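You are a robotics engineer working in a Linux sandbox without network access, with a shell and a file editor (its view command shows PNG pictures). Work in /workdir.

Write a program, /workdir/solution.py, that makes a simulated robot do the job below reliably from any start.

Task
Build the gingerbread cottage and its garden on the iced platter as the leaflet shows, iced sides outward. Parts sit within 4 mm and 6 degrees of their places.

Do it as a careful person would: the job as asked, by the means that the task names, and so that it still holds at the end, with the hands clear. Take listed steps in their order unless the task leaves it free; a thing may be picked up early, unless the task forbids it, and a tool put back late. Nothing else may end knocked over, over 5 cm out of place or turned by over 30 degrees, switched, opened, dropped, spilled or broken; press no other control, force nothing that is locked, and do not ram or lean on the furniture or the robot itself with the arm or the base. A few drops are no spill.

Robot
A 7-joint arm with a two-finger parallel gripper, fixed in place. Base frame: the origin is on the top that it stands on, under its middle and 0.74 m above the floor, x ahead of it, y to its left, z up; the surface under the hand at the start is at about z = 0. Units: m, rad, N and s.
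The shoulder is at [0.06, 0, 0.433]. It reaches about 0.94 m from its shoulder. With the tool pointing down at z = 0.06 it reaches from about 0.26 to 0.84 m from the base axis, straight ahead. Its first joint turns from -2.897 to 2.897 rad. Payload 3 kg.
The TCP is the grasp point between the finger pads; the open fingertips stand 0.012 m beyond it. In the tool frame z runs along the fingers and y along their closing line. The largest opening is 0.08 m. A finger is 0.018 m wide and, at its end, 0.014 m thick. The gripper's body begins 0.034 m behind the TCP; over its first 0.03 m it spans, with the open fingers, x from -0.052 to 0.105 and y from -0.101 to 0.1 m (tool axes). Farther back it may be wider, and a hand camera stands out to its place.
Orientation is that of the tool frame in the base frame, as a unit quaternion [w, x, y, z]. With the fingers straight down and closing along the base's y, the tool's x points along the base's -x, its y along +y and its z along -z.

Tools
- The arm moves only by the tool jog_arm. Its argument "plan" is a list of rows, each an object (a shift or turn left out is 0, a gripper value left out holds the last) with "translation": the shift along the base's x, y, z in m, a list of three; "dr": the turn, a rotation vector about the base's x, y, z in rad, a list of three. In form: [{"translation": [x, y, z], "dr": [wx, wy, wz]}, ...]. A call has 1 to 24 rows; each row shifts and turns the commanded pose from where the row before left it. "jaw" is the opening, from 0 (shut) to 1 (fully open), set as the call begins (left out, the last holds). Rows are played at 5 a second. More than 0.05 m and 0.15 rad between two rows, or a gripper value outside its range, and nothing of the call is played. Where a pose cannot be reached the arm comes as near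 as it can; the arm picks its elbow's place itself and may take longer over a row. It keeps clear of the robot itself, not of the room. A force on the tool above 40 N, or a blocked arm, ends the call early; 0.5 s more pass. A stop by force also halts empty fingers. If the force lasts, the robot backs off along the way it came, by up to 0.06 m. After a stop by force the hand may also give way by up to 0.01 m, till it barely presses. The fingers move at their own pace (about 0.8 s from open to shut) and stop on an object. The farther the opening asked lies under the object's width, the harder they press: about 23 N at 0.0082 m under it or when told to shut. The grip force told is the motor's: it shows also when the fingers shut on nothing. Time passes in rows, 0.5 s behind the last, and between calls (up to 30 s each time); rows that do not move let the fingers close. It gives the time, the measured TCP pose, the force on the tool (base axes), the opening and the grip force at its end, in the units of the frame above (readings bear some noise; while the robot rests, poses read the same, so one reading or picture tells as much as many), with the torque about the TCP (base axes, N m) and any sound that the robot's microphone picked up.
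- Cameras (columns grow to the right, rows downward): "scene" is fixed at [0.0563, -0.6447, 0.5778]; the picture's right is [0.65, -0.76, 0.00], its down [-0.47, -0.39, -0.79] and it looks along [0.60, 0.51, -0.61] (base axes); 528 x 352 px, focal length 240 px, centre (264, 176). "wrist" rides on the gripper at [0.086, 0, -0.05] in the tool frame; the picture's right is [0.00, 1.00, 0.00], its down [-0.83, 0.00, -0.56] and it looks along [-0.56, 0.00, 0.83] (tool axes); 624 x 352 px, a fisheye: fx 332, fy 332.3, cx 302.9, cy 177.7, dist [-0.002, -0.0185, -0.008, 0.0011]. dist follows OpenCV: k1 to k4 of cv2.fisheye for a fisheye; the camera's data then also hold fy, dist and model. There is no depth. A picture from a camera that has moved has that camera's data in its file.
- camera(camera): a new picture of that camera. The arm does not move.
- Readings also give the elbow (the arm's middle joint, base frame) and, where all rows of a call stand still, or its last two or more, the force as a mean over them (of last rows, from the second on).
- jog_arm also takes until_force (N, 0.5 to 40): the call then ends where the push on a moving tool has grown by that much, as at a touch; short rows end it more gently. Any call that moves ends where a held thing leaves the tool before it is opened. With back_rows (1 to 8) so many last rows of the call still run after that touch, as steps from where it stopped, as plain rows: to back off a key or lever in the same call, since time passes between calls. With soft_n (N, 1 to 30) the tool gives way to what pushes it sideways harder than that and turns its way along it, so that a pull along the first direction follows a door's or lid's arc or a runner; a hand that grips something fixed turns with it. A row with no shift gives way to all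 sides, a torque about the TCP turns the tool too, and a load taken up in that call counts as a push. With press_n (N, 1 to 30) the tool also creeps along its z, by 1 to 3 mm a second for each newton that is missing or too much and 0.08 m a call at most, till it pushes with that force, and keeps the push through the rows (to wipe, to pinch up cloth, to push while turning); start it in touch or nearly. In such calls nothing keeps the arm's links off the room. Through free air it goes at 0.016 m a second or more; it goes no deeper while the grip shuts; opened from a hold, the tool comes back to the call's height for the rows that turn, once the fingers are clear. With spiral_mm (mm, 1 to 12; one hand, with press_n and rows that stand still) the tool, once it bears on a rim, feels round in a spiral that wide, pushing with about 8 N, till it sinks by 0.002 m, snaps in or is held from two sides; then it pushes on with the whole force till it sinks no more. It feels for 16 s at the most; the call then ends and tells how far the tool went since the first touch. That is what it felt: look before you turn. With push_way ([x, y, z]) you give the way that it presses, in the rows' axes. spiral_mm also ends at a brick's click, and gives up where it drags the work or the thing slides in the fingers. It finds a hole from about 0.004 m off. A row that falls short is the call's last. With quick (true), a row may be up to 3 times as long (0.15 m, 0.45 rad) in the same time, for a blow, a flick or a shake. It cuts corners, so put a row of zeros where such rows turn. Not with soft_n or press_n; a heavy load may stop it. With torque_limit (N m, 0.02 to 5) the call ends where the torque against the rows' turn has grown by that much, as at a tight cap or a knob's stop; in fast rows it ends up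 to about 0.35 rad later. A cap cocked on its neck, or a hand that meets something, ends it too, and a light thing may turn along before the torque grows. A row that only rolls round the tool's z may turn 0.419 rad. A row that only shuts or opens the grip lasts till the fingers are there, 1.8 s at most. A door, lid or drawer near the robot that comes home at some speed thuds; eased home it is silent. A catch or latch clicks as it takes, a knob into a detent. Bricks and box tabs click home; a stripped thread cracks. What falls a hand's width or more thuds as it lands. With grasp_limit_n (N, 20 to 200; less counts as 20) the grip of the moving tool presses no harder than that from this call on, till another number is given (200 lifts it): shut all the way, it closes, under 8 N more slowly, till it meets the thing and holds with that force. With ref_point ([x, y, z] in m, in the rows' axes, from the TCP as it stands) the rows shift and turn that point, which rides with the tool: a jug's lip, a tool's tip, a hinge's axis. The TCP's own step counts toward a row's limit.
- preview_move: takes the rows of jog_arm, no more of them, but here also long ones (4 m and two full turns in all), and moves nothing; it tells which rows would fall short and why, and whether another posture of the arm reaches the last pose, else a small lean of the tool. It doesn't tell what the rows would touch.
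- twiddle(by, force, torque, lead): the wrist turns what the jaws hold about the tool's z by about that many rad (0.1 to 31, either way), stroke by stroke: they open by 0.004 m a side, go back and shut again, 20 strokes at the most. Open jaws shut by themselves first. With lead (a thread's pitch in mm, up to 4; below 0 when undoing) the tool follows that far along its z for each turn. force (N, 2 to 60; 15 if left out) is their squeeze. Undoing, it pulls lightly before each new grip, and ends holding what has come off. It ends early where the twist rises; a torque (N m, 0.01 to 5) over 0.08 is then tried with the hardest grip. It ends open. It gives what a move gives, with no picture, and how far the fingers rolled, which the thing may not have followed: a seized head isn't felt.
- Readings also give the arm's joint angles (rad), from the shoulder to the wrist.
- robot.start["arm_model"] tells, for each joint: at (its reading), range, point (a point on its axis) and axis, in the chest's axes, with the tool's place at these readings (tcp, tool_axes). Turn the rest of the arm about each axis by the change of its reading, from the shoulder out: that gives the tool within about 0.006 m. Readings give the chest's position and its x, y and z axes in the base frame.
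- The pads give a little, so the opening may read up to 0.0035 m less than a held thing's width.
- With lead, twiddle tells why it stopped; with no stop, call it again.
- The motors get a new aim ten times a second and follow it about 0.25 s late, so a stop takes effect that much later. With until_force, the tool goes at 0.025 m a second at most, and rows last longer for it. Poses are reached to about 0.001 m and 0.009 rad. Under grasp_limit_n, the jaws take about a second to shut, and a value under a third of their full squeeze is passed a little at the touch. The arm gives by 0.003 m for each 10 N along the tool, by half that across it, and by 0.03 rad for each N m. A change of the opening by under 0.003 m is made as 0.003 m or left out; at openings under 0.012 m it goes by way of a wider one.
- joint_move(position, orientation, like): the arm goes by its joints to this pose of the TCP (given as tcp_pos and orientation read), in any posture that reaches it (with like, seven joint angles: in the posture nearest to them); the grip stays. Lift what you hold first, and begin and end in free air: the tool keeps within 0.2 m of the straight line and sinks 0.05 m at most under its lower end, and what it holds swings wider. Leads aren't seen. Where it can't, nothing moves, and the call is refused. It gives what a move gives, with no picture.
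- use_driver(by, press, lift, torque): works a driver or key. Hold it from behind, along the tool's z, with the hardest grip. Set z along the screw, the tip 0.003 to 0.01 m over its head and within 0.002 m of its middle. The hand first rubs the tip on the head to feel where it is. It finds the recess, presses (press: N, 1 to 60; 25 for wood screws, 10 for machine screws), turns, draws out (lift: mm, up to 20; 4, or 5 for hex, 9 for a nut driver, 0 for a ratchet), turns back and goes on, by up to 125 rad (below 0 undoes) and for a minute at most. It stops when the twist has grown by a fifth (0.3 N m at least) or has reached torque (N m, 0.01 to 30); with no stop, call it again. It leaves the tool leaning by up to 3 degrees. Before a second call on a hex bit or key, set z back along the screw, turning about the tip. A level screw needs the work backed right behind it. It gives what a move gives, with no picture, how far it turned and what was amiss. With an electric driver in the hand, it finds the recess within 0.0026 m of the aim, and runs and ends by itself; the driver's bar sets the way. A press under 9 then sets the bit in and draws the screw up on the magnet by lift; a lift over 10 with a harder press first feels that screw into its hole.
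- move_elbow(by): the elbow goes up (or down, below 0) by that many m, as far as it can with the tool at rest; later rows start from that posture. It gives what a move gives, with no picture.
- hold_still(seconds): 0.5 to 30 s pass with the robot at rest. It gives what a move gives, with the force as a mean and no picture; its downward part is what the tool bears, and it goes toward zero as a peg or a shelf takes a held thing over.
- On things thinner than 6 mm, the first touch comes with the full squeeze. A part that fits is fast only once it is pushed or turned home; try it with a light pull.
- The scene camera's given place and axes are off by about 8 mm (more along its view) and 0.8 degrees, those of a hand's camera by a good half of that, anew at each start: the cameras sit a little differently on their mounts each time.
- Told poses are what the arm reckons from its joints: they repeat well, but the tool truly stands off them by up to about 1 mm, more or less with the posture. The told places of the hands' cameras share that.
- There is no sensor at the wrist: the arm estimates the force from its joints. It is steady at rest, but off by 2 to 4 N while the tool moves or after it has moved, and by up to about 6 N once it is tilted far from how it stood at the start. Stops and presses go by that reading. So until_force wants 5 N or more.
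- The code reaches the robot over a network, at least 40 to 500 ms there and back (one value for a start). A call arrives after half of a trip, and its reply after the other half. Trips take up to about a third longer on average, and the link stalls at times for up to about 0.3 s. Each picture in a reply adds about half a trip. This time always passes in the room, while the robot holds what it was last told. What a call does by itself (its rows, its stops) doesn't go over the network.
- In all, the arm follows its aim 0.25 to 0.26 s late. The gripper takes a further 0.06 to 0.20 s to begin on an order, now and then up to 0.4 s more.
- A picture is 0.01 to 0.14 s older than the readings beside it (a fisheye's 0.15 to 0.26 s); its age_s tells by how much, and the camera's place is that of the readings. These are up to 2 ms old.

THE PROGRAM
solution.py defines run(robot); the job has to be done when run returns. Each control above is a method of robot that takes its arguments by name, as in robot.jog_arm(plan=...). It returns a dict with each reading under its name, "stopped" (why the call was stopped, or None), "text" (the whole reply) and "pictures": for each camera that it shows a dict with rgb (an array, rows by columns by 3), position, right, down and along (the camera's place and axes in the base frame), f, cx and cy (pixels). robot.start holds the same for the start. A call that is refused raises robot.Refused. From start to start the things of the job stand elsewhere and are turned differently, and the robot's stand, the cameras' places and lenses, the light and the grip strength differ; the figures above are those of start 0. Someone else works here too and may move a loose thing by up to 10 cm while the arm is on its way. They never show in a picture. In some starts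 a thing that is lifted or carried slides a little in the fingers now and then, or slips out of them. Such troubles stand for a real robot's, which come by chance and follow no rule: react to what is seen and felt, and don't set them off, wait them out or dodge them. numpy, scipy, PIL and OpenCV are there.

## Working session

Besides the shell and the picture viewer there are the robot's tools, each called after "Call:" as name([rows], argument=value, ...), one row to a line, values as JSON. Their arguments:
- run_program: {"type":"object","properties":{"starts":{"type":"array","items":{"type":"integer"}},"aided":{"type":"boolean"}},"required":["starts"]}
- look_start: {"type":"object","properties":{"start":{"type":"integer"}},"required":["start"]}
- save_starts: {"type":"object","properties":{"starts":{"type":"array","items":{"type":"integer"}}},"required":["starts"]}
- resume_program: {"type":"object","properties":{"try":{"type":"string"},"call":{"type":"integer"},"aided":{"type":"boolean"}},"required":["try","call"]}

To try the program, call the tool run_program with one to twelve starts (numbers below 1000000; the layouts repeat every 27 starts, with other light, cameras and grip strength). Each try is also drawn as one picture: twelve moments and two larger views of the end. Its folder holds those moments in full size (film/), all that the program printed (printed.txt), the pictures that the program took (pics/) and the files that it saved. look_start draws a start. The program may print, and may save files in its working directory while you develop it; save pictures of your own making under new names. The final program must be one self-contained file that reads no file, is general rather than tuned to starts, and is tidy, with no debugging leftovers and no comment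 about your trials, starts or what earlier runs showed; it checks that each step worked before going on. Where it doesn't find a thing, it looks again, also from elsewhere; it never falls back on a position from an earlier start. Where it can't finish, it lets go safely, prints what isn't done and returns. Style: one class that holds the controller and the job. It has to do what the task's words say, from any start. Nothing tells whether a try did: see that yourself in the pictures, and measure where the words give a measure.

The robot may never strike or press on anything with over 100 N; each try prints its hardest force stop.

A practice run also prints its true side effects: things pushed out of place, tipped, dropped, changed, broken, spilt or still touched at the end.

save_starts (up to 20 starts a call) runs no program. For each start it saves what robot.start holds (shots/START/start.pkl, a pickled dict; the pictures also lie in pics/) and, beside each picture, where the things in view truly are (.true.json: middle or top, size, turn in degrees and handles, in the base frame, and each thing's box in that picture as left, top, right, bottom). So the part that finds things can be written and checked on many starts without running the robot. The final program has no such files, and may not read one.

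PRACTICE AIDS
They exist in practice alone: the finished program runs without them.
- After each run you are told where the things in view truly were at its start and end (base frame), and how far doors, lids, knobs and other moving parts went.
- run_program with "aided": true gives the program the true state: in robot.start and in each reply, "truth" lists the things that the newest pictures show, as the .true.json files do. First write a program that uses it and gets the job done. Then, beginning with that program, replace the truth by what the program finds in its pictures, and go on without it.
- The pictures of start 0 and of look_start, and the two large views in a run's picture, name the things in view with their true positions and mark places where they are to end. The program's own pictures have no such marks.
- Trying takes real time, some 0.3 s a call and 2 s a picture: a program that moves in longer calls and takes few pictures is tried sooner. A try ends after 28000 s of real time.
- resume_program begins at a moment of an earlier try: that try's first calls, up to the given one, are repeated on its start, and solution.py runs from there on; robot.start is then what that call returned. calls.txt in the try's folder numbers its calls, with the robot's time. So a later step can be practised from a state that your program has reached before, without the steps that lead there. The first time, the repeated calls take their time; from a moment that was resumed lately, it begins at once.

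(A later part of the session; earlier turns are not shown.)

```bash
cd /workdir; cat src/d_class.py
```

```text
# ---------------------------------------------------------------- the controller and the job

class Dropped(Exception):
    """The held part has left the fingers."""


class Stuck(Exception):
    """A move or a grip did not work out; the step may be tried again."""


FIXED = np.zeros(6)
LOOSE = np.array([4, 4, 4, 0.07, 0.07, 0.07])
COMFORT = 520.0  # distance from the shoulder's axis at which the hand turns most freely


class CottageBuilder:
    def __init__(self, robot):
        self.robot = robot
        self.rng = np.random.default_rng(0)
        self.mount = np.eye(4)  # the hand camera's true pose in its told frame
        self.arm_error = np.eye(4)  # takes the told pose of the tool to its true one, hereabouts
        self.platter = self.leaflet = self.held = self.board_colour = None
        self.furniture, self.racks, self.parts = [], [], []
        start, model = robot.start, robot.start["arm_model"]
        chest = frame(*np.array(start["chest position"]) * 1000)
        chest[:3, :3] = np.array(start["chest axes"]).T
        self.home_joints, self.limits = np.array(model["at"]), np.array(model["range"])
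        self.pivots = carry_points(chest, np.array(model["point"]) * 1000)
        self.axes = unit(np.array(model["axis"]) @ chest[:3, :3].T)
        self.crosses = np.array([np.cross(np.eye(3), axis) for axis in self.axes])
        self.home_tool = frame(*np.array(model["tcp"]) * 1000)
        self.home_tool[:3, :3] = np.array(model["tool_axes"]).T
        self.home_tool = chest @ self.home_tool
        self.note(start)
        self.camera_to_tool = inv(make_view(start["pictures"]["wrist"], self.mount).told) @ self.told

    # ------------------------------------------------------------ the arm's geometry

    def forward(self, joints):
        """The tool's pose, and a point on and the direction of each joint's axis."""
        angles = (joints - self.home_joints)[:, None, None]
        turns = np.eye(3) + np.sin(angles) * self.crosses + (1 - np.cos(angles)) * self.crosses @ self.crosses
        link, points, axes = np.eye(4), np.empty((7, 3)), np.empty((7, 3))
        for i in range(7):
            points[i], axes[i] = link[:3, :3] @ self.pivots[i] + link[:3, 3], link[:3, :3] @ self.axes[i]
            link[:3, :3] = link[:3, :3] @ turns[i]
            link[:3, 3] = points[i] - link[:3, :3] @ self.pivots[i]
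        return link @ self.home_tool, points, axes

    def inverse(self, pose, joints):
        """Joint angles near the given ones for a pose, and how far they keep from their limits (rad)."""
        low, high = self.limits.T
        for count in range(60):
            tool, points, axes = self.forward(joints)
            error = np.r_[(pose[:3, 3] - tool[:3, 3]) / 1000, 0.3 * cv2.Rodrigues(pose[:3, :3] @ tool[:3, :3].T)[0].ravel()]
            jacobian = np.r_[np.cross(axes, tool[:3, 3] - points).T / 1000, 0.3 * axes.T]
            pseudo = jacobian.T @ inv(jacobian @ jacobian.T + 1e-4 * np.eye(6))
            ease = -0.6 * ((2 * joints - low - high) / (high - low)) ** 7 - 0.1 * joints * (np.arange(7) == 2)
            step = pseudo @ error + (ease - pseudo @ jacobian @ ease) * (count < 50)
            if abs(step).max() < 1e-3:
                break
            joints = np.clip(joints + step * min(1, 0.4 / abs(step).max()), low, high)
        elbow_bend = joints[3] - 0.47
        return joints, min((joints - low).min(), (high - joints).min(), elbow_bend) if norm(error) < 1e-3 else -1

    def posture(self, pose):
        heading = np.arctan2(pose[1, 3], pose[0, 3] - self.pivots[0, 0])
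        return max((self.inverse(pose, np.array([heading, 0.3, 0, 2, 0, 0.8, roll])) for roll in (-2.6, -0.8, 1)),
                   key=lambda found: found[1])

    def reachable(self, pose, spare=0.08):
        joints, margin = self.posture(pose)
        return margin > spare and self.arm_room(joints) > 5

    # ------------------------------------------------------------ keeping clear

    def scenery(self, without=None):
        return self.furniture + self.racks + [p for p in self.parts if p.found and p is not self.held and p is not without]

    def obstacles(self, without=None):
        return self.scenery(without) + ([self.leaflet] if self.leaflet else [])

    def room(self, tool, enough, opening=None, without=None):
        """How far the hand at that pose, with what it holds, is from everything else (up to enough)."""
        movers = [Record(shape=fingers(round(opening or self.opening)), pose=tool), Record(shape=PALM, pose=tool)]
        if self.held:
            movers.append(Record(shape=self.held.shape, pose=tool @ self.held.in_hand))
        return clearance(movers, self.obstacles(without), enough)

    def arm_room(self, joints):
        points = self.forward(joints)[1]
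        links = [Record(shape=ARM_LINK, pose=frame(*(points[5] + (points[3] - points[5]) * k))) for k in (0, 0.25, 0.5)]
        return clearance(links, self.obstacles(), 20)

    def route(self, start, goal, spin=0.0):
        """Poses from start to goal, turning by about spin, and no higher than it takes to clear everything."""
        swing = Rotation.from_rotvec(turn_between(start, goal))
        yaw = 2 * np.arctan2(*swing.as_quat()[2:])
        yaw += 2 * np.pi * np.round((spin - yaw) / (2 * np.pi))
        lean = (Rotation.from_rotvec(-yaw * UP) * swing).as_rotvec()
        count = int(max(1, np.ceil(max(norm(goal[:2, 3] - start[:2, 3]) / 15, abs(yaw) / 0.12, norm(lean) / 0.1))))
        margin = 9 if self.held else 12
        poses = []
        for share in np.linspace(0, 1, count + 1):
            pose = twist(np.r_[0, 0, 0, share * yaw * UP]) @ twist(np.r_[0, 0, 0, share * lean]) @ start
            pose[:3, 3] = np.r_[(start + share * (goal - start))[:2, 3], min(start[2, 3], goal[2, 3])]
            while (room := self.room(pose, margin)) < margin:
                pose[2, 3] += max(3, margin - room)
            poses.append(pose)
        heights = ndimage.maximum_filter1d([pose[2, 3] for pose in poses], 3)
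        heights[0], heights[-1] = max(heights[0], start[2, 3]), max(heights[-1], goal[2, 3])
        heights = np.minimum(np.maximum.accumulate(heights), np.maximum.accumulate(heights[::-1])[::-1])
        for pose, height in zip(poses, heights):
            pose[2, 3] = height
        return poses + [goal]

    # ------------------------------------------------------------ moving

    def note(self, reply):
        self.told = frame(*np.array(reply["tcp_pos"]) * 1000)
        self.told[:3, :3] = Rotation.from_quat(np.roll(reply["orientation"], -1)).as_matrix()
        self.joints, self.opening = np.array(reply["joint angles"]), reply["opening"] * 1000

    @property
    def tool(self):
        return self.arm_error @ self.told

    def act(self, control, **arguments):
        """Runs a control of the robot; tells whether it ran to its end."""
        try:
            reply = control(**arguments)
        except self.robot.Refused as refusal:
            raise Stuck(str(refusal)) from refusal
        self.note(reply)
        if self.held and self.opening < self.held.grip.width - 4.5:
            self.held.pose, self.held.found, self.held = self.tool @ self.held.in_hand, False, None
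            raise Dropped()
        return not reply["stopped"]

    def follow(self, poses, step=40, **options):
        """Takes the tool through the poses at up to step mm a row."""
        rows, at = [], self.told
        for pose in poses:
            pose = inv(self.arm_error) @ pose
            move = np.r_[pose[:3, 3] - at[:3, 3], turn_between(at, pose)]
            if abs(move).max() > 1e-6:
                count = int(np.ceil(max(norm(move[:3]) / step, norm(move[3:]) / min(0.14, step / 100))))
                rows += [{"translation": list(move[:3] / count / 1000), "dr": list(move[3:] / count)}] * count
            at = pose
        rows.append({})
        return all(self.act(self.robot.jog_arm, plan=rows[i:i + 24], **options) for i in range(0, len(rows), 24))

    def settle(self, pose):
        """Goes to a nearby pose and takes up what is left of the way."""
        for _ in range(4):
            self.follow([pose], 10)
            distance, angle = gap(self.tool, pose)
            if distance < 0.3 and angle < 0.2:
                break

    def set_jaws(self, opening):
        if abs(min(opening, 80) - self.opening) > 3:
            self.act(self.robot.jog_arm, plan=[{}], jaw=min(1.0, opening / 80))

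    def slide_to(self, goal, spin=0.0):
        self.follow(self.route(self.tool, goal, spin), 20 if self.held else 40)
        distance, angle = gap(self.tool, goal)
        return distance < 5 and angle < 3

    def perch(self, pose, joints, height):
        """A pose well above the given one that the same posture reaches, and its joint angles."""
        pose = shifted(pose, UP * max(0, height - pose[2, 3]))
        outward = pose[:2, 3] - self.pivots[0, :2]
        for radius in np.linspace(max(norm(outward), 330), COMFORT, 12):
            pose[:2, 3] = self.pivots[0, :2] + unit(outward) * radius
            found, margin = self.inverse(pose, joints)
            if margin > 0.06:
                break
        return pose, found

    def swing_to(self, goal, joints):
        """Goes up, changes the arm's posture by its joints and comes down at the goal."""
        for height in range(230, 480, 40):
            (start, first), (end, last) = self.perch(self.tool, self.joints, height), self.perch(goal, joints, height)
            sweep = [self.forward(angles)[0] for angles in np.linspace(first, last, 13)]
            sinks = min(pose[2, 3] for pose in sweep) < min(start[2, 3], end[2, 3]) - 20
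            for pose, point in zip(sweep, np.linspace(start[:3, 3], end[:3, 3], 13)) if sinks else ():
                pose[2, 3] = max(pose[2, 3], point[2])
            if min(self.room(pose, 35) for pose in sweep) >= 35:
                break
        if gap(self.tool, start)[0] > 5:
            self.slide_to(start)
        for i in (3, 6, 9, 12) if sinks else (12,):
            angles = self.inverse(sweep[i], first + (last - first) * i / 12)[0]
            pose = self.forward(angles)[0]
            self.act(self.robot.joint_move, position=list(pose[:3, 3] / 1000), like=list(angles),
                     orientation=list(np.roll(Rotation.from_matrix(pose[:3, :3]).as_quat(), 1)))
        return self.slide_to(goal)

    def travel(self, goal):
        """Takes the hand to a pose in free air."""
        joints, margin = self.posture(goal)
        near, near_margin = self.inverse(goal, self.joints)
        if near_margin > min(0.25, margin - 0.05):
            joints = near
        change = joints - self.joints
        if (self.held or abs(change).max() < 0.8) and self.slide_to(goal, change[0] + change[2] - change[6]):
            return
        if not self.swing_to(goal, joints):
            raise Stuck("the hand did not get to where it should")

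    # ------------------------------------------------------------ looking

    def look(self):
        view = make_view(self.robot.camera(camera="wrist")["pictures"]["wrist"], self.mount)
        view.fingers, view.to_tool = fingers(round(self.opening)), inv(view.pose) @ self.told
        return view if self.board_colour is None else classify(view, self.board_colour)

    def look_from(self, eye, target):
        """A picture of target from eye, or from as near to it as the arm gets."""
        outward = eye[:2] - self.pivots[0, :2]
        for pull in np.linspace(0, 1, 9):
            at = eye + np.r_[unit(outward) * (COMFORT - norm(outward)), 60] * pull
            along, options = unit(target - at), []
            for heading in np.radians([0, 90, 180, 270]):
                right = unit(np.cross(self.platter.pose[:3, :2] @ [np.cos(heading), np.sin(heading)], along))
                camera = frame(*at)
                camera[:3, :3] = np.array([right, np.cross(along, right), along]).T
                tool = camera @ self.camera_to_tool
                if tool[2, 2] < -0.72 and self.room(tool, 25) >= 25 and self.reachable(tool, 0.2):
                    options.append((gap(self.tool, tool)[1], tool))
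            if options:
                self.travel(min(options, key=lambda option: option[0])[1])
                break
        return self.look()

    def on_platter(self, *point):
        return carry_points(self.platter.pose, point)

    def find_platter(self):
        """Looks down from several places till the platter's beads show."""
        self.follow([shifted(self.tool, UP * max(0, 400 - self.tool[2, 3]))], jaw=0.3)
        for radius, heading in product((500, 380, 620), (10, 45, -25, 80, -60)):
            self.travel(frame(yaw=heading) @ frame(radius, 0, 420, pitch=205))
            view = self.look()
            score, pose = spot_platter(view)
            if score > 0.35:
                colour = board_colour_in(view, pose)
                found = Record(shape=platter(), pose=pose)
                fit([classify(view, colour)], [(found, [8, 8, 8, 0.01, 0.01, 0.03])], [], (8, 5, 3, 2), (0, 0))
                if found.share > 0.4 and found.matched > 150:
                    self.platter, self.board_colour = found, colour
                    return
        raise Stuck("the iced platter was not found")

    def calibrate(self):
        """Finds how the camera sits on the hand, and the platter's exact pose, from views all round it."""
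        rough = self.platter.pose
        rough = frame(*rough[:2, 3], 0, np.degrees(np.arctan2(rough[1, 0], rough[0, 0])))
        self.furniture = [self.platter, Record(shape=shape([box((-120, 200), (-390, 390), (0, BOARD_TOP), BOARD, 8)]), pose=rough),
                          Record(shape=shape([box((-600, 210), (-600, 600), (-40, 0), OTHER, 50)]), pose=rough)]
        self.leaflet = Record(shape=LEAFLET_ROOM, pose=rough)
        beads, sightings, views = BEADS[::7], [], []
        for heading, lean, distance in ((0, 15, 270), (-90, 40, 220), (90, 40, 220), (180, 15, 220), (180, 45, 230)):
            camera = rough @ frame(10, 0, PLATTER_TOP, heading) @ frame(pitch=-lean) @ frame(z=distance, yaw=90, roll=180)
            if not self.reachable(camera @ self.camera_to_tool):
                continue
            self.travel(camera @ self.camera_to_tool)
            view, seen = self.look(), Record(shape=self.platter.shape, pose=rough)
            fit([view], [(seen, [8, 8, 8, 0.02, 0.02, 0.02])], [], (20, 14, 10, 6, 4, 3, 2, 2), (0, 0))
            if seen.share > 0.55:
                views.append(view)
                sightings.append(carry_points(inv(view.told) @ seen.pose, beads))
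        if len(views) < 3:
            raise Stuck("the platter was not seen well enough")

        def misfit(x):
            where = carry_points(rough @ twist(x[6:]), beads)
            return np.concatenate([(carry_points(view.told @ twist(x[:6]), seen) - where).ravel() / 2.5
                                   for view, seen in zip(views, sightings)]
                                  + [x / [5, 5, 5, 0.01, 0.01, 0.01, 50, 50, 0.5, 0.002, 0.002, 1]])

        x = least_squares(misfit, np.zeros(12), x_scale=np.repeat([1, 0.005, 1, 0.005], 3)).x
        self.mount = twist(x[:6])
        for body in self.furniture:
            body.pose = rough @ twist(x[6:])
        for view in views:
            view.pose, view.to_tool = view.told @ self.mount, inv(self.mount) @ view.to_tool
        self.board_colour = board_colour_in(views[0], self.platter.pose)
        return [classify(view, self.board_colour) for view in views]

    def views_round(self, x, y, turn=0):
        """Pictures of a spot (in the platter's frame) from above and from four sides."""
        target = self.on_platter(x, y, 30)
        eyes = [frame(x, y, 0, turn) @ [dx, dy, z, 1] for dx, dy, z in
                ((-150, -60, 310), (-40, 130, 300), (0, 0, 340), (50, -130, 300), (160, 50, 280))]
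        return [self.look_from(self.on_platter(*eye[:3]), target) for eye in eyes]

    def best_match(self, candidates, views, upright):
        """Fits (part, pose) candidates to the views; gives the part that matches best its pose, and returns it."""
        fits = []
        for part, part.pose in candidates:
            rack = [Record(shape=KINDS[part.name].rack, pose=part.pose)] if upright and KINDS[part.name].rack else []
            slack = LOOSE * (1, 1, 0.02 if rack else 1, not upright, not upright, 1)
            fit(views, [(part, slack)], self.scenery() + rack, (8, 6, 4, 3, 2), (0, 0))
            fits.append((part.matched * part.share, part, part.share, part.pose))
        _, part, part.share, part.pose = max(fits, key=lambda found: found[0])
        return part

    def recognise(self, views, upright):
        """Gives the parts that are not yet found the poses in which the views show them."""
        corner, size = (frame(-125, -395), (330, 790, 145)) if upright else (frame(-230, -500), (460, 1000, 180))
        hull = carve(views, self.scenery(), self.leaflet, self.platter.pose @ corner, size)
        for body in self.scenery()[len(self.furniture):]:
            erase(hull, body, 3)
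        missing, guesses, fresh = [part for part in self.parts if not part.found], {}, []
        while kinds := {part.name: part for part in missing}:
            guesses = {name: guesses.get(name) or seek(name, hull, upright, self.rng) for name in kinds}
            name = max(kinds, key=lambda n: (guesses[n][0] - 0.2) * KINDS[n].shape.radius ** 0.5)
            best, pose = guesses[name]
            if best < 0.25:
                break
            poses = [pose]
            while len(poses) < (2 if upright else 6) and (rival := seek(name, hull, upright, self.rng, poses))[0] > 0.7 * best:
                poses.append(rival[1])
            alike = [part for part in kinds.values() if KINDS[part.name].rack is KINDS[name].rack and upright] or [kinds[name]]
            part = self.best_match(product(alike, poses), views, upright)
            part.found = part.share > 0.36
            missing = [other for other in missing if other is not (part if part.found else kinds[name])]
            if part.found:
                fresh.append(part)
                erase(hull, part, 9)
                guesses = {name: (score, pose) for name, (score, pose) in guesses.items() if pose is not None
                           and norm(carry_points(pose, KINDS[name].shape.centre) - centre_of(part)) > 70}
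        for first, second in combinations(fresh, 2):
            if {first.name, second.name} in LOOK_ALIKES:
                self.tell_apart(first, second, views)
        for part in fresh:
            if part.name == "candy stick":
                part.pose = rolled_upright(part)
            if not KINDS[part.name].two_faced and iced_side(part, views, self.scenery()) < 0:
                part.pose = part.pose @ frame(yaw=180)
        return fresh

    def tell_apart(self, first, second, views):
        """Lets two parts of like outline change places if the views match better so."""
        matches = []
        for _ in range(2):
            fit(views, [(first, FIXED), (second, FIXED)], [b for b in self.scenery(first) if b is not second], ())
            matches.append((first.matched + second.matched, first.pose, second.pose))
            first.pose, second.pose = second.pose, first.pose
        _, first.pose, second.pose = max(matches, key=lambda match: match[0])

    def survey(self, views):
        """Finds every part of the kit on the board."""
        self.parts = [Record(name=name, shape=sort.shape, pose=None, found=False, place=None)
                      for name, sort in KINDS.items() for _ in range(sort.count)]
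        for turn in (0, 90):
            views = views + self.views_round(40, 280, turn) + self.views_round(40, -280, turn)
            for upright in (True, True, False):
                for part in self.recognise(views, upright):
                    if upright and KINDS[part.name].rack:
                        self.racks.append(Record(shape=KINDS[part.name].rack, pose=part.pose.copy(), name=part.name))
                if all(part.found for part in self.parts):
                    return

    def find_again(self, part):
        """Searches for a part round where it was last, and then all over the board."""
        self.set_jaws(25)
        last = (0, 0) if part.pose is None else carry_points(inv(self.platter.pose), centre_of(part))[:2]
        views = []
        for (x, y), turn in [(last, 0), (last, 90), ((40, 0), 0), ((40, 280), 0), ((40, -280), 0)]:
            views += self.views_round(x, y, turn)
            self.recognise(views, False)
            if part.found:
                return
        raise Stuck(f"the {part.name} was not found")

    def register(self, views, part=None):
        """Learns the arm's error hereabouts from the platter and what stands on it; with part, measures that too."""
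        anchors = [self.platter] + [p for p in self.parts if p.place and p is not part]
        others = [body for body in self.scenery(part) if not any(body is anchor for anchor in anchors)]
        if self.held:
            others.append(Record(shape=self.held.shape, pose=self.told @ self.held.in_hand))
        fit(views, [(body, FIXED) for body in anchors] + ([(part, LOOSE)] if part else []), others,
            (12, 8, 5, 3, 2, 2) if part else (6, 4, 3, 2))
        self.arm_error = views[-1].pose @ inv(views[-1].told @ self.mount)

    def measure(self, part, hold):
        """Measures a part's pose from both sides of where the hand takes it."""
        views = []
        for side in sorted((-55, 55), key=lambda y: gap(self.tool, part.pose @ hold.pose @ frame(y=y))[0]):
            for back, rise in ((55, 0), (55, 30), (80, 40), (60, 80), (100, 80)):
                pose = shifted(part.pose @ hold.pose @ frame(y=side, z=-back), UP * rise)
                if self.room(pose, 12) >= 12 and self.reachable(pose):
                    self.travel(pose)
                    views.append(self.look())
                    break
            else:
                views.append(self.look_from(centre_of(part) + 200 * UP + side * (part.pose @ hold.pose)[:3, 1], centre_of(part)))
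        before = part.pose
        self.register(views, part)
        if part.share < 0.45:
            part.pose, part.found = before, False
            raise Stuck(f"the {part.name} is not where it was")

    # ------------------------------------------------------------ picking and placing

    def can_hold(self, part, pose, hold, opening):
        """Whether the hand, that far open, gets to and away from the part at that pose."""
        tool = pose @ hold.pose
        return (tool[2, 2] < -0.3 and self.room(tool, 1, opening, part) > -0.5
                and all(self.room(tool @ frame(z=-back), 2, opening, part) > 0.5 for back in (15, 35))
                and self.reachable(tool) and self.reachable(tool @ frame(z=-35), 0.03))

    def plan(self, part, target):
        """A grip and the place and pose to take the part to: its own place, or a rack for a better grip."""
        sort = KINDS[part.name]
        holds = [hold for hold in sort.grips if self.can_hold(part, part.pose, hold, hold.width + 12)]
        goal = self.platter.pose @ target.pose
        options = [(hold, pose) for hold in holds for pose in [goal, goal @ frame(yaw=180)][:1 + sort.two_faced]]
        options.sort(key=lambda option: round(-(option[1] @ option[0].pose)[2, 2] - (part.pose @ option[0].pose)[2, 2], 1), reverse=True)
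        for hold, pose in options:
            if self.can_hold(part, pose, hold, hold.width + 8):
                return hold, Record(pose=pose, depth=target.depth, way=self.platter.pose[:3, :3] @ target.way, above=target.above)
        raise Stuck(f"no grip takes the {part.name} to its place")

    def pick(self, part, hold):
        tool = part.pose @ hold.pose
        wide = self.room(tool, 2, hold.width + 18, part) > 1
        self.set_jaws(hold.width + (18 if wide else 12))
        self.travel(tool @ frame(z=-35))
        self.follow([tool], 5, until_force=10)
        if gap(self.tool, tool)[0] < 3:
            self.settle(tool)
            self.act(self.robot.jog_arm, plan=[{}] * 3, jaw=0, grasp_limit_n=20)
        if not -4.5 < self.opening - hold.width < 3:
            self.let_go(hold.width + 12)
            raise Stuck(f"the fingers did not close on the {part.name}")
        off = inv(self.tool) @ part.pose @ hold.pose
        part.in_hand = frame(off[0, 3], 0, off[2, 3], pitch=np.degrees(np.arctan2(off[0, 2], off[2, 2]))) @ inv(hold.pose)
        part.grip, part.place, self.held = hold, None, part
        part.first_view = self.look()
        lift = 6
        while lift < 100 and clearance([Record(shape=part.shape, pose=shifted(part.pose, UP * lift))], self.obstacles(), 5) < 5:
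            lift += 2
        self.follow([shifted(self.tool, UP * lift)], 5)

    def let_go(self, opening):
        self.held = None
        self.act(self.robot.jog_arm, plan=[{}] * 2, jaw=min(1.0, opening / 80))
        self.follow([self.tool @ frame(z=-35)], 8)

    def put(self, part, goal):
        """Lowers the held part into the goal and lets go of it; tells whether it went home."""
        landing = goal.pose @ frame(*goal.above)
        self.travel(shifted(landing, goal.way * (goal.depth + 11)) @ inv(part.in_hand))
        for nudge in (0, 0, 1.3, -1.3):
            self.register([self.look()])
            tool = landing @ frame(y=nudge) @ inv(part.in_hand)
            self.settle(shifted(tool, goal.way * (goal.depth + 3)))
            if goal.depth < 20 or self.follow([shifted(tool, goal.way * 10)], 3, until_force=10):
                self.follow([tool], 2, until_force=10)
            if (self.tool - tool)[:3, 3] @ goal.way < 2:
                break
            self.follow([shifted(tool, goal.way * (goal.depth + 11))], 8)
        else:
            return False
        if goal.above.any():
            self.follow([goal.pose @ inv(part.in_hand)], 1, until_force=6)
        part.pose = self.tool @ part.in_hand
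        self.let_go(part.grip.width + 8)
        return True

    def sits(self, part, target):
        goal = self.platter.pose @ target.pose
        errors = [gap(part.pose, pose, part.shape.centre) for pose in [goal, goal @ frame(yaw=180)][:1 + KINDS[part.name].two_faced]]
        return any(distance < 3 and angle < 4 for distance, angle in errors)

    def do_step(self, target):
        """Brings a part to one of the leaflet's places and checks that it sits there."""
        part = min((p for p in self.parts if p.name == target.name and not p.place),
                   key=lambda p: norm(centre_of(p)[:2]) if p.found else np.inf)
        for _ in range(8):
            try:
                if not part.found:
                    self.find_again(part)
                hold, goal = self.plan(part, target)
                self.measure(part, hold)
                self.pick(part, hold)
                if not self.put(part, goal):
                    raise SystemExit("jam")
                self.measure(part, hold)
                if self.sits(part, target):
                    part.place = target
                    return
            except (Dropped, Stuck) as trouble:
                if self.held:
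                    raise
                reason = trouble
        raise Stuck(f"the {target.name} does not sit in its place")

    def build(self):
        try:
            self.find_platter()
            self.survey(self.calibrate())
            for target in LEAFLET:
                self.do_step(target)
        except Stuck as trouble:
            print("Not done:", trouble)
        self.follow([shifted(self.tool, UP * 80)])
```

```bash
cd /workdir; cat src/a_head.py src/c_kit.py
```

```text
"""Builds the gingerbread cottage and its garden on the iced platter.

Lengths are in mm, poses are 4 x 4 matrices in the base frame.  Every part is a union of
convex solids; the same model serves to find it in the hand camera's pictures, to keep the
hand clear of it and to check where it sits.  A part's frame has its origin in the middle of
its foot, x out of its iced face, y along its foot and z up.  The platter's frame has its
origin on the table under its middle, x toward the garden front and y along its long side.
"""
from functools import lru_cache
from itertools import combinations, product

import cv2
import numpy as np
from scipy import ndimage
from scipy.optimize import least_squares
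from scipy.spatial import ConvexHull
from scipy.spatial.transform import Rotation

inv = np.linalg.inv
norm = np.linalg.norm
UP = np.array([0.0, 0.0, 1.0])


class Record:
    """A bundle of named values."""

    def __init__(self, **values):
        self.__dict__.update(values)


def frame(x=0, y=0, z=0, yaw=0, pitch=0, roll=0):
    pose = np.eye(4)
    pose[:3, :3] = Rotation.from_euler("ZYX", [yaw, pitch, roll], degrees=True).as_matrix()
    pose[:3, 3] = x, y, z
    return pose


def carry_points(pose, points):
    return np.asarray(points) @ pose[:3, :3].T + pose[:3, 3]


def shifted(pose, shift):
    return frame(*shift) @ pose


def twist(step, about=(0, 0, 0)):
    """The motion by step (a shift and a rotation vector) about a point."""
    pose = np.eye(4)
    pose[:3, :3] = cv2.Rodrigues(np.array(step[3:], float))[0]
    pose[:3, 3] = step[:3] + np.asarray(about) - pose[:3, :3] @ about
    return pose


def turn_between(start, end):
    return Rotation.from_matrix(end[:3, :3] @ start[:3, :3].T).as_rotvec()


def gap(first, second, at=(0, 0, 0)):
    """Distance (mm, at a point of the body) and angle (degrees) between two poses."""
    return (norm(carry_points(first, at) - carry_points(second, at)),
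            np.degrees(norm(turn_between(first, second))))


def unit(vectors):
    return vectors / np.maximum(norm(vectors, axis=-1, keepdims=True), 1e-9)


# ---------------------------------------------------------------- shapes

DOUGH, ICING, GREEN, YELLOW, PINK, WOOD, BOARD, OTHER = range(8)


def solid(corners, colour, step=2.5):
    """A convex solid: its planes, and points along its edges with the two faces that meet there."""
    hull = ConvexHull(corners)
    edges = []
    for i, neighbours in enumerate(hull.neighbors):
        for k, j in enumerate(neighbours):
            first, second = hull.equations[i, :3], hull.equations[j, :3]
            if i < j and first @ second < 0.9999:
                a, b = hull.points[np.delete(hull.simplices[i], k)]
                count = int(np.ceil(norm(b - a) / step))
                edges += [(a + (b - a) * (n + 0.5) / count, unit(b - a), first, second) for n in range(count)]
    centre = (hull.min_bound + hull.max_bound) / 2
    return Record(planes=np.unique(hull.equations.round(5), axis=0), edges=np.array(edges), colour=colour,
                  corners=hull.points[hull.vertices], low=hull.min_bound, high=hull.max_bound,
                  centre=centre, radius=norm(hull.points - centre, axis=1).max())


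def box(xs, ys, zs, colour, step=4):
    return solid(list(product(xs, ys, zs)), colour, step)


def slab(outline, colour=DOUGH, half=4.0, bevel=0.8):
    """A convex piece of a plate with bevelled edges, from its outline in (y, z)."""
    outline = np.array(outline, float)
    outline = outline[ConvexHull(outline).vertices]
    along = unit(np.roll(outline, -1, 0) - outline)
    after = along[:, ::-1] * [-1, 1]
    before = np.roll(after, 1, 0)
    inset = outline + bevel * (before + after) / (1 + (before * after).sum(1, keepdims=True))
    return solid([(side * x, y, z) for side in (-1, 1) for x, ring in ((half - bevel, outline), (half, inset))
                  for y, z in ring], colour)


def turned(profile, colour, at=(0, 0, 0), sides=16):
    """A solid of revolution about z, from (radius, z) pairs."""
    angles = np.arange(sides) * 2 * np.pi / sides
    return solid([(r * np.cos(a) + at[0], r * np.sin(a) + at[1], z + at[2]) for r, z in profile for a in angles], colour)


def mirrored(*outlines):
    return [slab([(side * y, z) for y, z in outline]) for outline in outlines for side in (-1, 1)]


def rectangle(y0, y1, z0, z1):
    return [(y0, z0), (y1, z0), (y1, z1), (y0, z1)]


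def depth_inside(solids, points):
    """How deep points lie in a union of solids (below zero: about how far outside)."""
    return np.max([-(points @ s.planes[:, :3].T + s.planes[:, 3]).max(-1) for s in solids], axis=0)


def shape(solids):
    edges = np.concatenate([s.edges for s in solids])
    colours = np.concatenate([np.full(len(s.edges), s.colour) for s in solids])
    corners = np.concatenate([s.corners for s in solids])
    low, high = corners.min(0), corners.max(0)
    cloud = np.r_[corners, edges[:, 0]]
    cloud = cloud[np.unique(np.round(cloud / 2), axis=0, return_index=True)[1]]
    return Record(solids=solids, edges=edges, colours=colours, corners=corners, cloud=cloud, low=low, high=high,
                  centre=(low + high) / 2, radius=norm(high - low) / 2)


def clearance(movers, obstacles, enough):
    """The least distance between two lists of bodies, up to enough."""
    for mover, obstacle in product(movers, obstacles):
        apart = norm(centre_of(mover) - centre_of(obstacle)) - mover.shape.radius - obstacle.shape.radius
        for one, other in ((mover, obstacle), (obstacle, mover)) if apart < enough else ():
            points = carry_points(inv(other.pose) @ one.pose, one.shape.cloud)
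            points = points[((points > other.shape.low - enough) & (points < other.shape.high + enough)).all(1)]
            if len(points):
                low, high = points.min(0) - max(enough, 0), points.max(0) + max(enough, 0)
                near = [s for s in other.shape.solids if (s.high > low).all() and (s.low < high).all()]
                enough = min(enough, -depth_inside(near, points).max()) if near else enough
    return enough


def centre_of(body):
    return carry_points(body.pose, body.shape.centre)


def gable(door):
    middle = [slab([(-35.3, 45), (35.3, 45), (35.3, 82.7), (0, 118), (-35.3, 82.7)])]
    sides = mirrored([(44.7, 0), (62, 0), (62, 56), (44.7, 73.3)], [(60, 51), (70.3, 61.3), (65, 66.6), (54.7, 56.3)])
    if door:
        return shape(middle + sides + mirrored(rectangle(13, 62, 0, 32), rectangle(13, 35.3, 0, 60),
                                               [(13, 34), (20, 34), (20, 50), (2, 50), (2, 45)]))
    return shape(middle + sides + [slab(rectangle(-62, 62, 0, 32)), slab(rectangle(-35.3, 35.3, 0, 60))])


def wall():
    return shape([slab(rectangle(-58, 58, 34, 66)), slab(rectangle(-33.3, 33.3, 0, 66))] + mirrored(rectangle(42.7, 58, 0, 66)))


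def tree(forked):
    crown = [(28 * np.cos(a), 60 + 28 * np.sin(a)) for a in np.radians(np.linspace(-80.3, 80.3, 13))]
    sides = mirrored(crown[:-1] + [(7, 87), (4.7, 85)], rectangle(4.7, 12, 0, 45), [(4.7, 0), (22, 0), (22, 10), (12, 20), (4.7, 20)])
    bridge = rectangle(-12, 12, 0, 43) if forked else [(-12, 45), (12, 45), (12, 84), (4.7, 87.6), (-4.7, 87.6), (-12, 84)]
    return shape(sides + [slab(bridge)])


def fence():
    pickets = [slab([(y - 7.5, 0), (y + 7.5, 0), (y + 7.5, 29.5), (y, 38.5), (y - 7.5, 29.5)]) for y in (-22.5, -7.5, 7.5, 22.5)]
    return shape(pickets + [slab(rectangle(-30, 30, 0, 29.5))])


def lollipop(colour):
    head = [(13 * np.sin(a), 55 + 13 * np.cos(a)) for a in np.radians(np.arange(0, 360, 45))]
    return shape([slab(head, colour, half=3.3), turned([(1.3, 0), (2.5, 3), (2.5, 45)], ICING)])


def candy_stick():
    angles = np.radians(np.arange(0, 360, 15))
    return shape([solid([(6 * np.sin(a), y, 6 + 6 * np.cos(a)) for y in (-60, 60) for a in angles], ICING)])


def rails(half):
    return shape([solid([(side * x, y, z) for y in (-half, half) for x, z in ((4.7, 0), (4.7, 10), (12.7, 10), (12.7, 0))],
                        WOOD) for side in (-1, 1)])


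SOCKETS = [(-63, -45, 66.2), (13, -45, 66.2), (-40, 100, 26.1), (73, -95, 34.2), (73, 5, 34.2)]
GUMDROPS = [(60, 75), (40, 118)]
BOARD_TOP, PLATTER_TOP = 12.0, 24.0
BEADS = np.array([(x + dx, y + end * (half - dy), 26.8) for x, y, half in SOCKETS for end in (-1, 1)
                  for dx, dy in [(side * 8.1, 6.5 + 4.3 * k) for side in (-1, 1) for k in range(3)]
                  + [(5.1 * k, 0) for k in (-1, 0, 1)]])


def platter():
    bead = [(3.65 * np.cos(a), 5.6 * np.sin(a)) for a in np.radians([-30, 0, 25, 50, 75])]
    return shape([box((-95, 95), (-140, 140), (BOARD_TOP, PLATTER_TOP), WOOD)]
                 + [turned(bead, ICING, at, 10) for at in BEADS]
                 + [turned([(11, 24), (11, 38)], GREEN, (x, y, 0), 24) for x, y in GUMDROPS])


@lru_cache(maxsize=None)
def fingers(opening):
    return shape([solid([(x * wide, side * (opening / 2 + y), z) for x in (-1, 1)
                         for wide, thick, z in ((9, 14, 12), (11, 24, -34)) for y in (0, thick)], OTHER)
                  for side in (-1, 1)])


PALM = shape([box(xs, (-half, half), zs, OTHER, 8) for xs, half, zs in (
    ((-26, 26), 101, (-64, -34)), ((-33, 33), 101, (-110, -64)), ((-52, 105), 13, (-64, -34)),
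    ((60, 105), 35, (-90, -34)), ((-55, 70), 50, (-270, -64)))])
ARM_LINK = shape([turned([(40, -55), (70, -20), (70, 20), (40, 55)], OTHER, sides=6)])
LEAFLET_ROOM = shape([solid([(x, y, z) for y in (-300, 350) for x, z in ((-128, 0), (-262, 268), (-420, 268), (-420, 0))],
                            OTHER, 15)])


# ---------------------------------------------------------------- the kit and the leaflet's steps

def grip(at, along, closing, width):
    """A way to hold a part: the tool's pose in the part's frame, and the width between the pads."""
    pose = frame(*at)
    pose[:3, :3] = np.array([np.cross(closing, along), closing, along]).T
    return Record(pose=pose, width=width, by_faces=abs(closing[0]) > 0.9)


def face_grips(spots, width=8):
    """Grips on the two faces, from (y, z, lean of the fingers in the part's plane)."""
    return [grip((0, mirror * y, z), np.array([0, mirror * np.sin(np.radians(lean)), -np.cos(np.radians(lean))]),
                 np.array([side, 0, 0]), width)
            for y, z, lean in spots for mirror in ((1, -1) if y or lean else (1,)) for side in (1, -1)]


def rim_grips(y, z, toward, width):
    """Grips across the rim at (y, z) for a part that lies flat; the fingers lean toward that direction."""
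    grips, toward = [], np.array([0, *toward])
    for lean, face, side in product(np.radians([45, 35, 55, 25]), (1, -1), (1, -1)):
        out = np.array([face, 0, 0])
        along = toward * np.sin(lean) - out * np.cos(lean)
        corner = 12 * along - 9 * (toward * np.cos(lean) + out * np.sin(lean))
        grips.append(grip([0, y, z] - 3.5 * out - corner, along, side * np.cross(out, toward), width))
    return grips


def kind(body_shape, grips, count=1, colour=DOUGH, two_faced=True, rack=None):
    return Record(shape=body_shape, grips=grips, count=count, colour=colour, two_faced=two_faced, rack=rack)


GABLE_GRIPS = face_grips([(0, 98, 0), (0, 98, 20), (-10, 90, 40), (-25, 70, 65)]) + rim_grips(0, 81.5, (0, -1), 70.6)
TREE_GRIPS = (face_grips([(-16, 72, 0), (-16, 72, 15), (-16, 72, 30), (-16, 68, 50)]) + rim_grips(0, 60, (0, -1), 56))
LOLLIPOP_GRIPS = face_grips([(0, 57, lean) for lean in (0, 15, 25, 35, 50)], 7) + rim_grips(0, 55, (0, -1), 26)
LONG_RACK, SHORT_RACK = rails(56), rails(26)
HOLDER = shape([turned([(10, 0), (10, 16)], WOOD)])
KINDS = {
    "door gable": kind(gable(True), GABLE_GRIPS, two_faced=False, rack=LONG_RACK),
    "heart gable": kind(gable(False), GABLE_GRIPS, two_faced=False, rack=LONG_RACK),
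    "wall": kind(wall(), face_grips([(0, 60, 0), (0, 60, 20), (-50, 55, 45), (-50, 50, 65)])
                 + rim_grips(-25, 33, (1, 0), 66) + rim_grips(25, 33, (-1, 0), 66), 2, two_faced=False, rack=LONG_RACK),
    "roof": kind(shape([slab(rectangle(-60, 60, 0, 81))]),
                 face_grips([(0, 73, 0), (0, 73, 20), (-59, 55, 42), (-59, 55, 55), (-59, 45, 70)]),
                 2, two_faced=False, rack=LONG_RACK),
    "candy stick": kind(candy_stick(), face_grips([(0, 13.5, 0), (0, 14.5, 15), (0, 15.5, 30)], 12), colour=ICING),
    "forked tree": kind(tree(True), TREE_GRIPS, rack=SHORT_RACK),
    "arched tree": kind(tree(False), TREE_GRIPS, rack=SHORT_RACK),
    "fence": kind(fence(), face_grips([(-8, 29, 0), (-8, 30, 15), (-22, 33, 28), (-20, 29, 40), (-20, 27, 50), (-20, 27, 60)])
                  + rim_grips(0, 22, (0, -1), 60), 2, rack=SHORT_RACK),
    "yellow lollipop": kind(lollipop(YELLOW), LOLLIPOP_GRIPS, colour=YELLOW, rack=HOLDER),
    "pink lollipop": kind(lollipop(PINK), LOLLIPOP_GRIPS, colour=PINK, rack=HOLDER),
}
LOOK_ALIKES = [{"door gable", "heart gable"}, {"forked tree", "arched tree"}]


def rolled_upright(stick):
    """The pose of a round stick, rolled about its length till its z points up."""
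    pose, across = np.eye(4), unit(np.cross(stick.pose[:3, 1], UP))
    pose[:3] = np.array([across, stick.pose[:3, 1], np.cross(across, stick.pose[:3, 1]), centre_of(stick)]).T
    return pose @ frame(*-stick.shape.centre)


def place(name, pose, depth, way=UP, above=(0, 0, 0)):
    """Where a part belongs.  It comes in against way, is guided for the last depth mm,
    and first lands by above (in its own axes) off its place."""
    return Record(name=name, pose=pose, depth=depth, way=np.array(way), above=np.array(above))


def roof_place(side):
    pose = frame(-25, -45 + side * 60.8, 86.8, yaw=90 * side, pitch=-45)
    return place("roof", pose, 10, pose[:3, 0], (0, 0, 3))


LEAFLET = [
    place("door gable", frame(13, -45, PLATTER_TOP), 9),
    place("heart gable", frame(-63, -45, PLATTER_TOP, yaw=180), 9),
    place("wall", frame(-25, -5, PLATTER_TOP, yaw=90), 83),
    place("wall", frame(-25, -85, PLATTER_TOP, yaw=-90), 83),
    roof_place(-1),
    roof_place(1),
    place("candy stick", frame(-25, -45, 144, yaw=90), 8),
    place("forked tree", frame(-40, 100, PLATTER_TOP), 9),
    place("arched tree", frame(-40, 100, PLATTER_TOP, yaw=90), 88),
    place("fence", frame(73, 5, PLATTER_TOP), 9),
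    place("fence", frame(73, -95, PLATTER_TOP), 9),
    place("yellow lollipop", frame(*GUMDROPS[0], PLATTER_TOP), 14),
    place("pink lollipop", frame(*GUMDROPS[1], PLATTER_TOP), 14),
]
```

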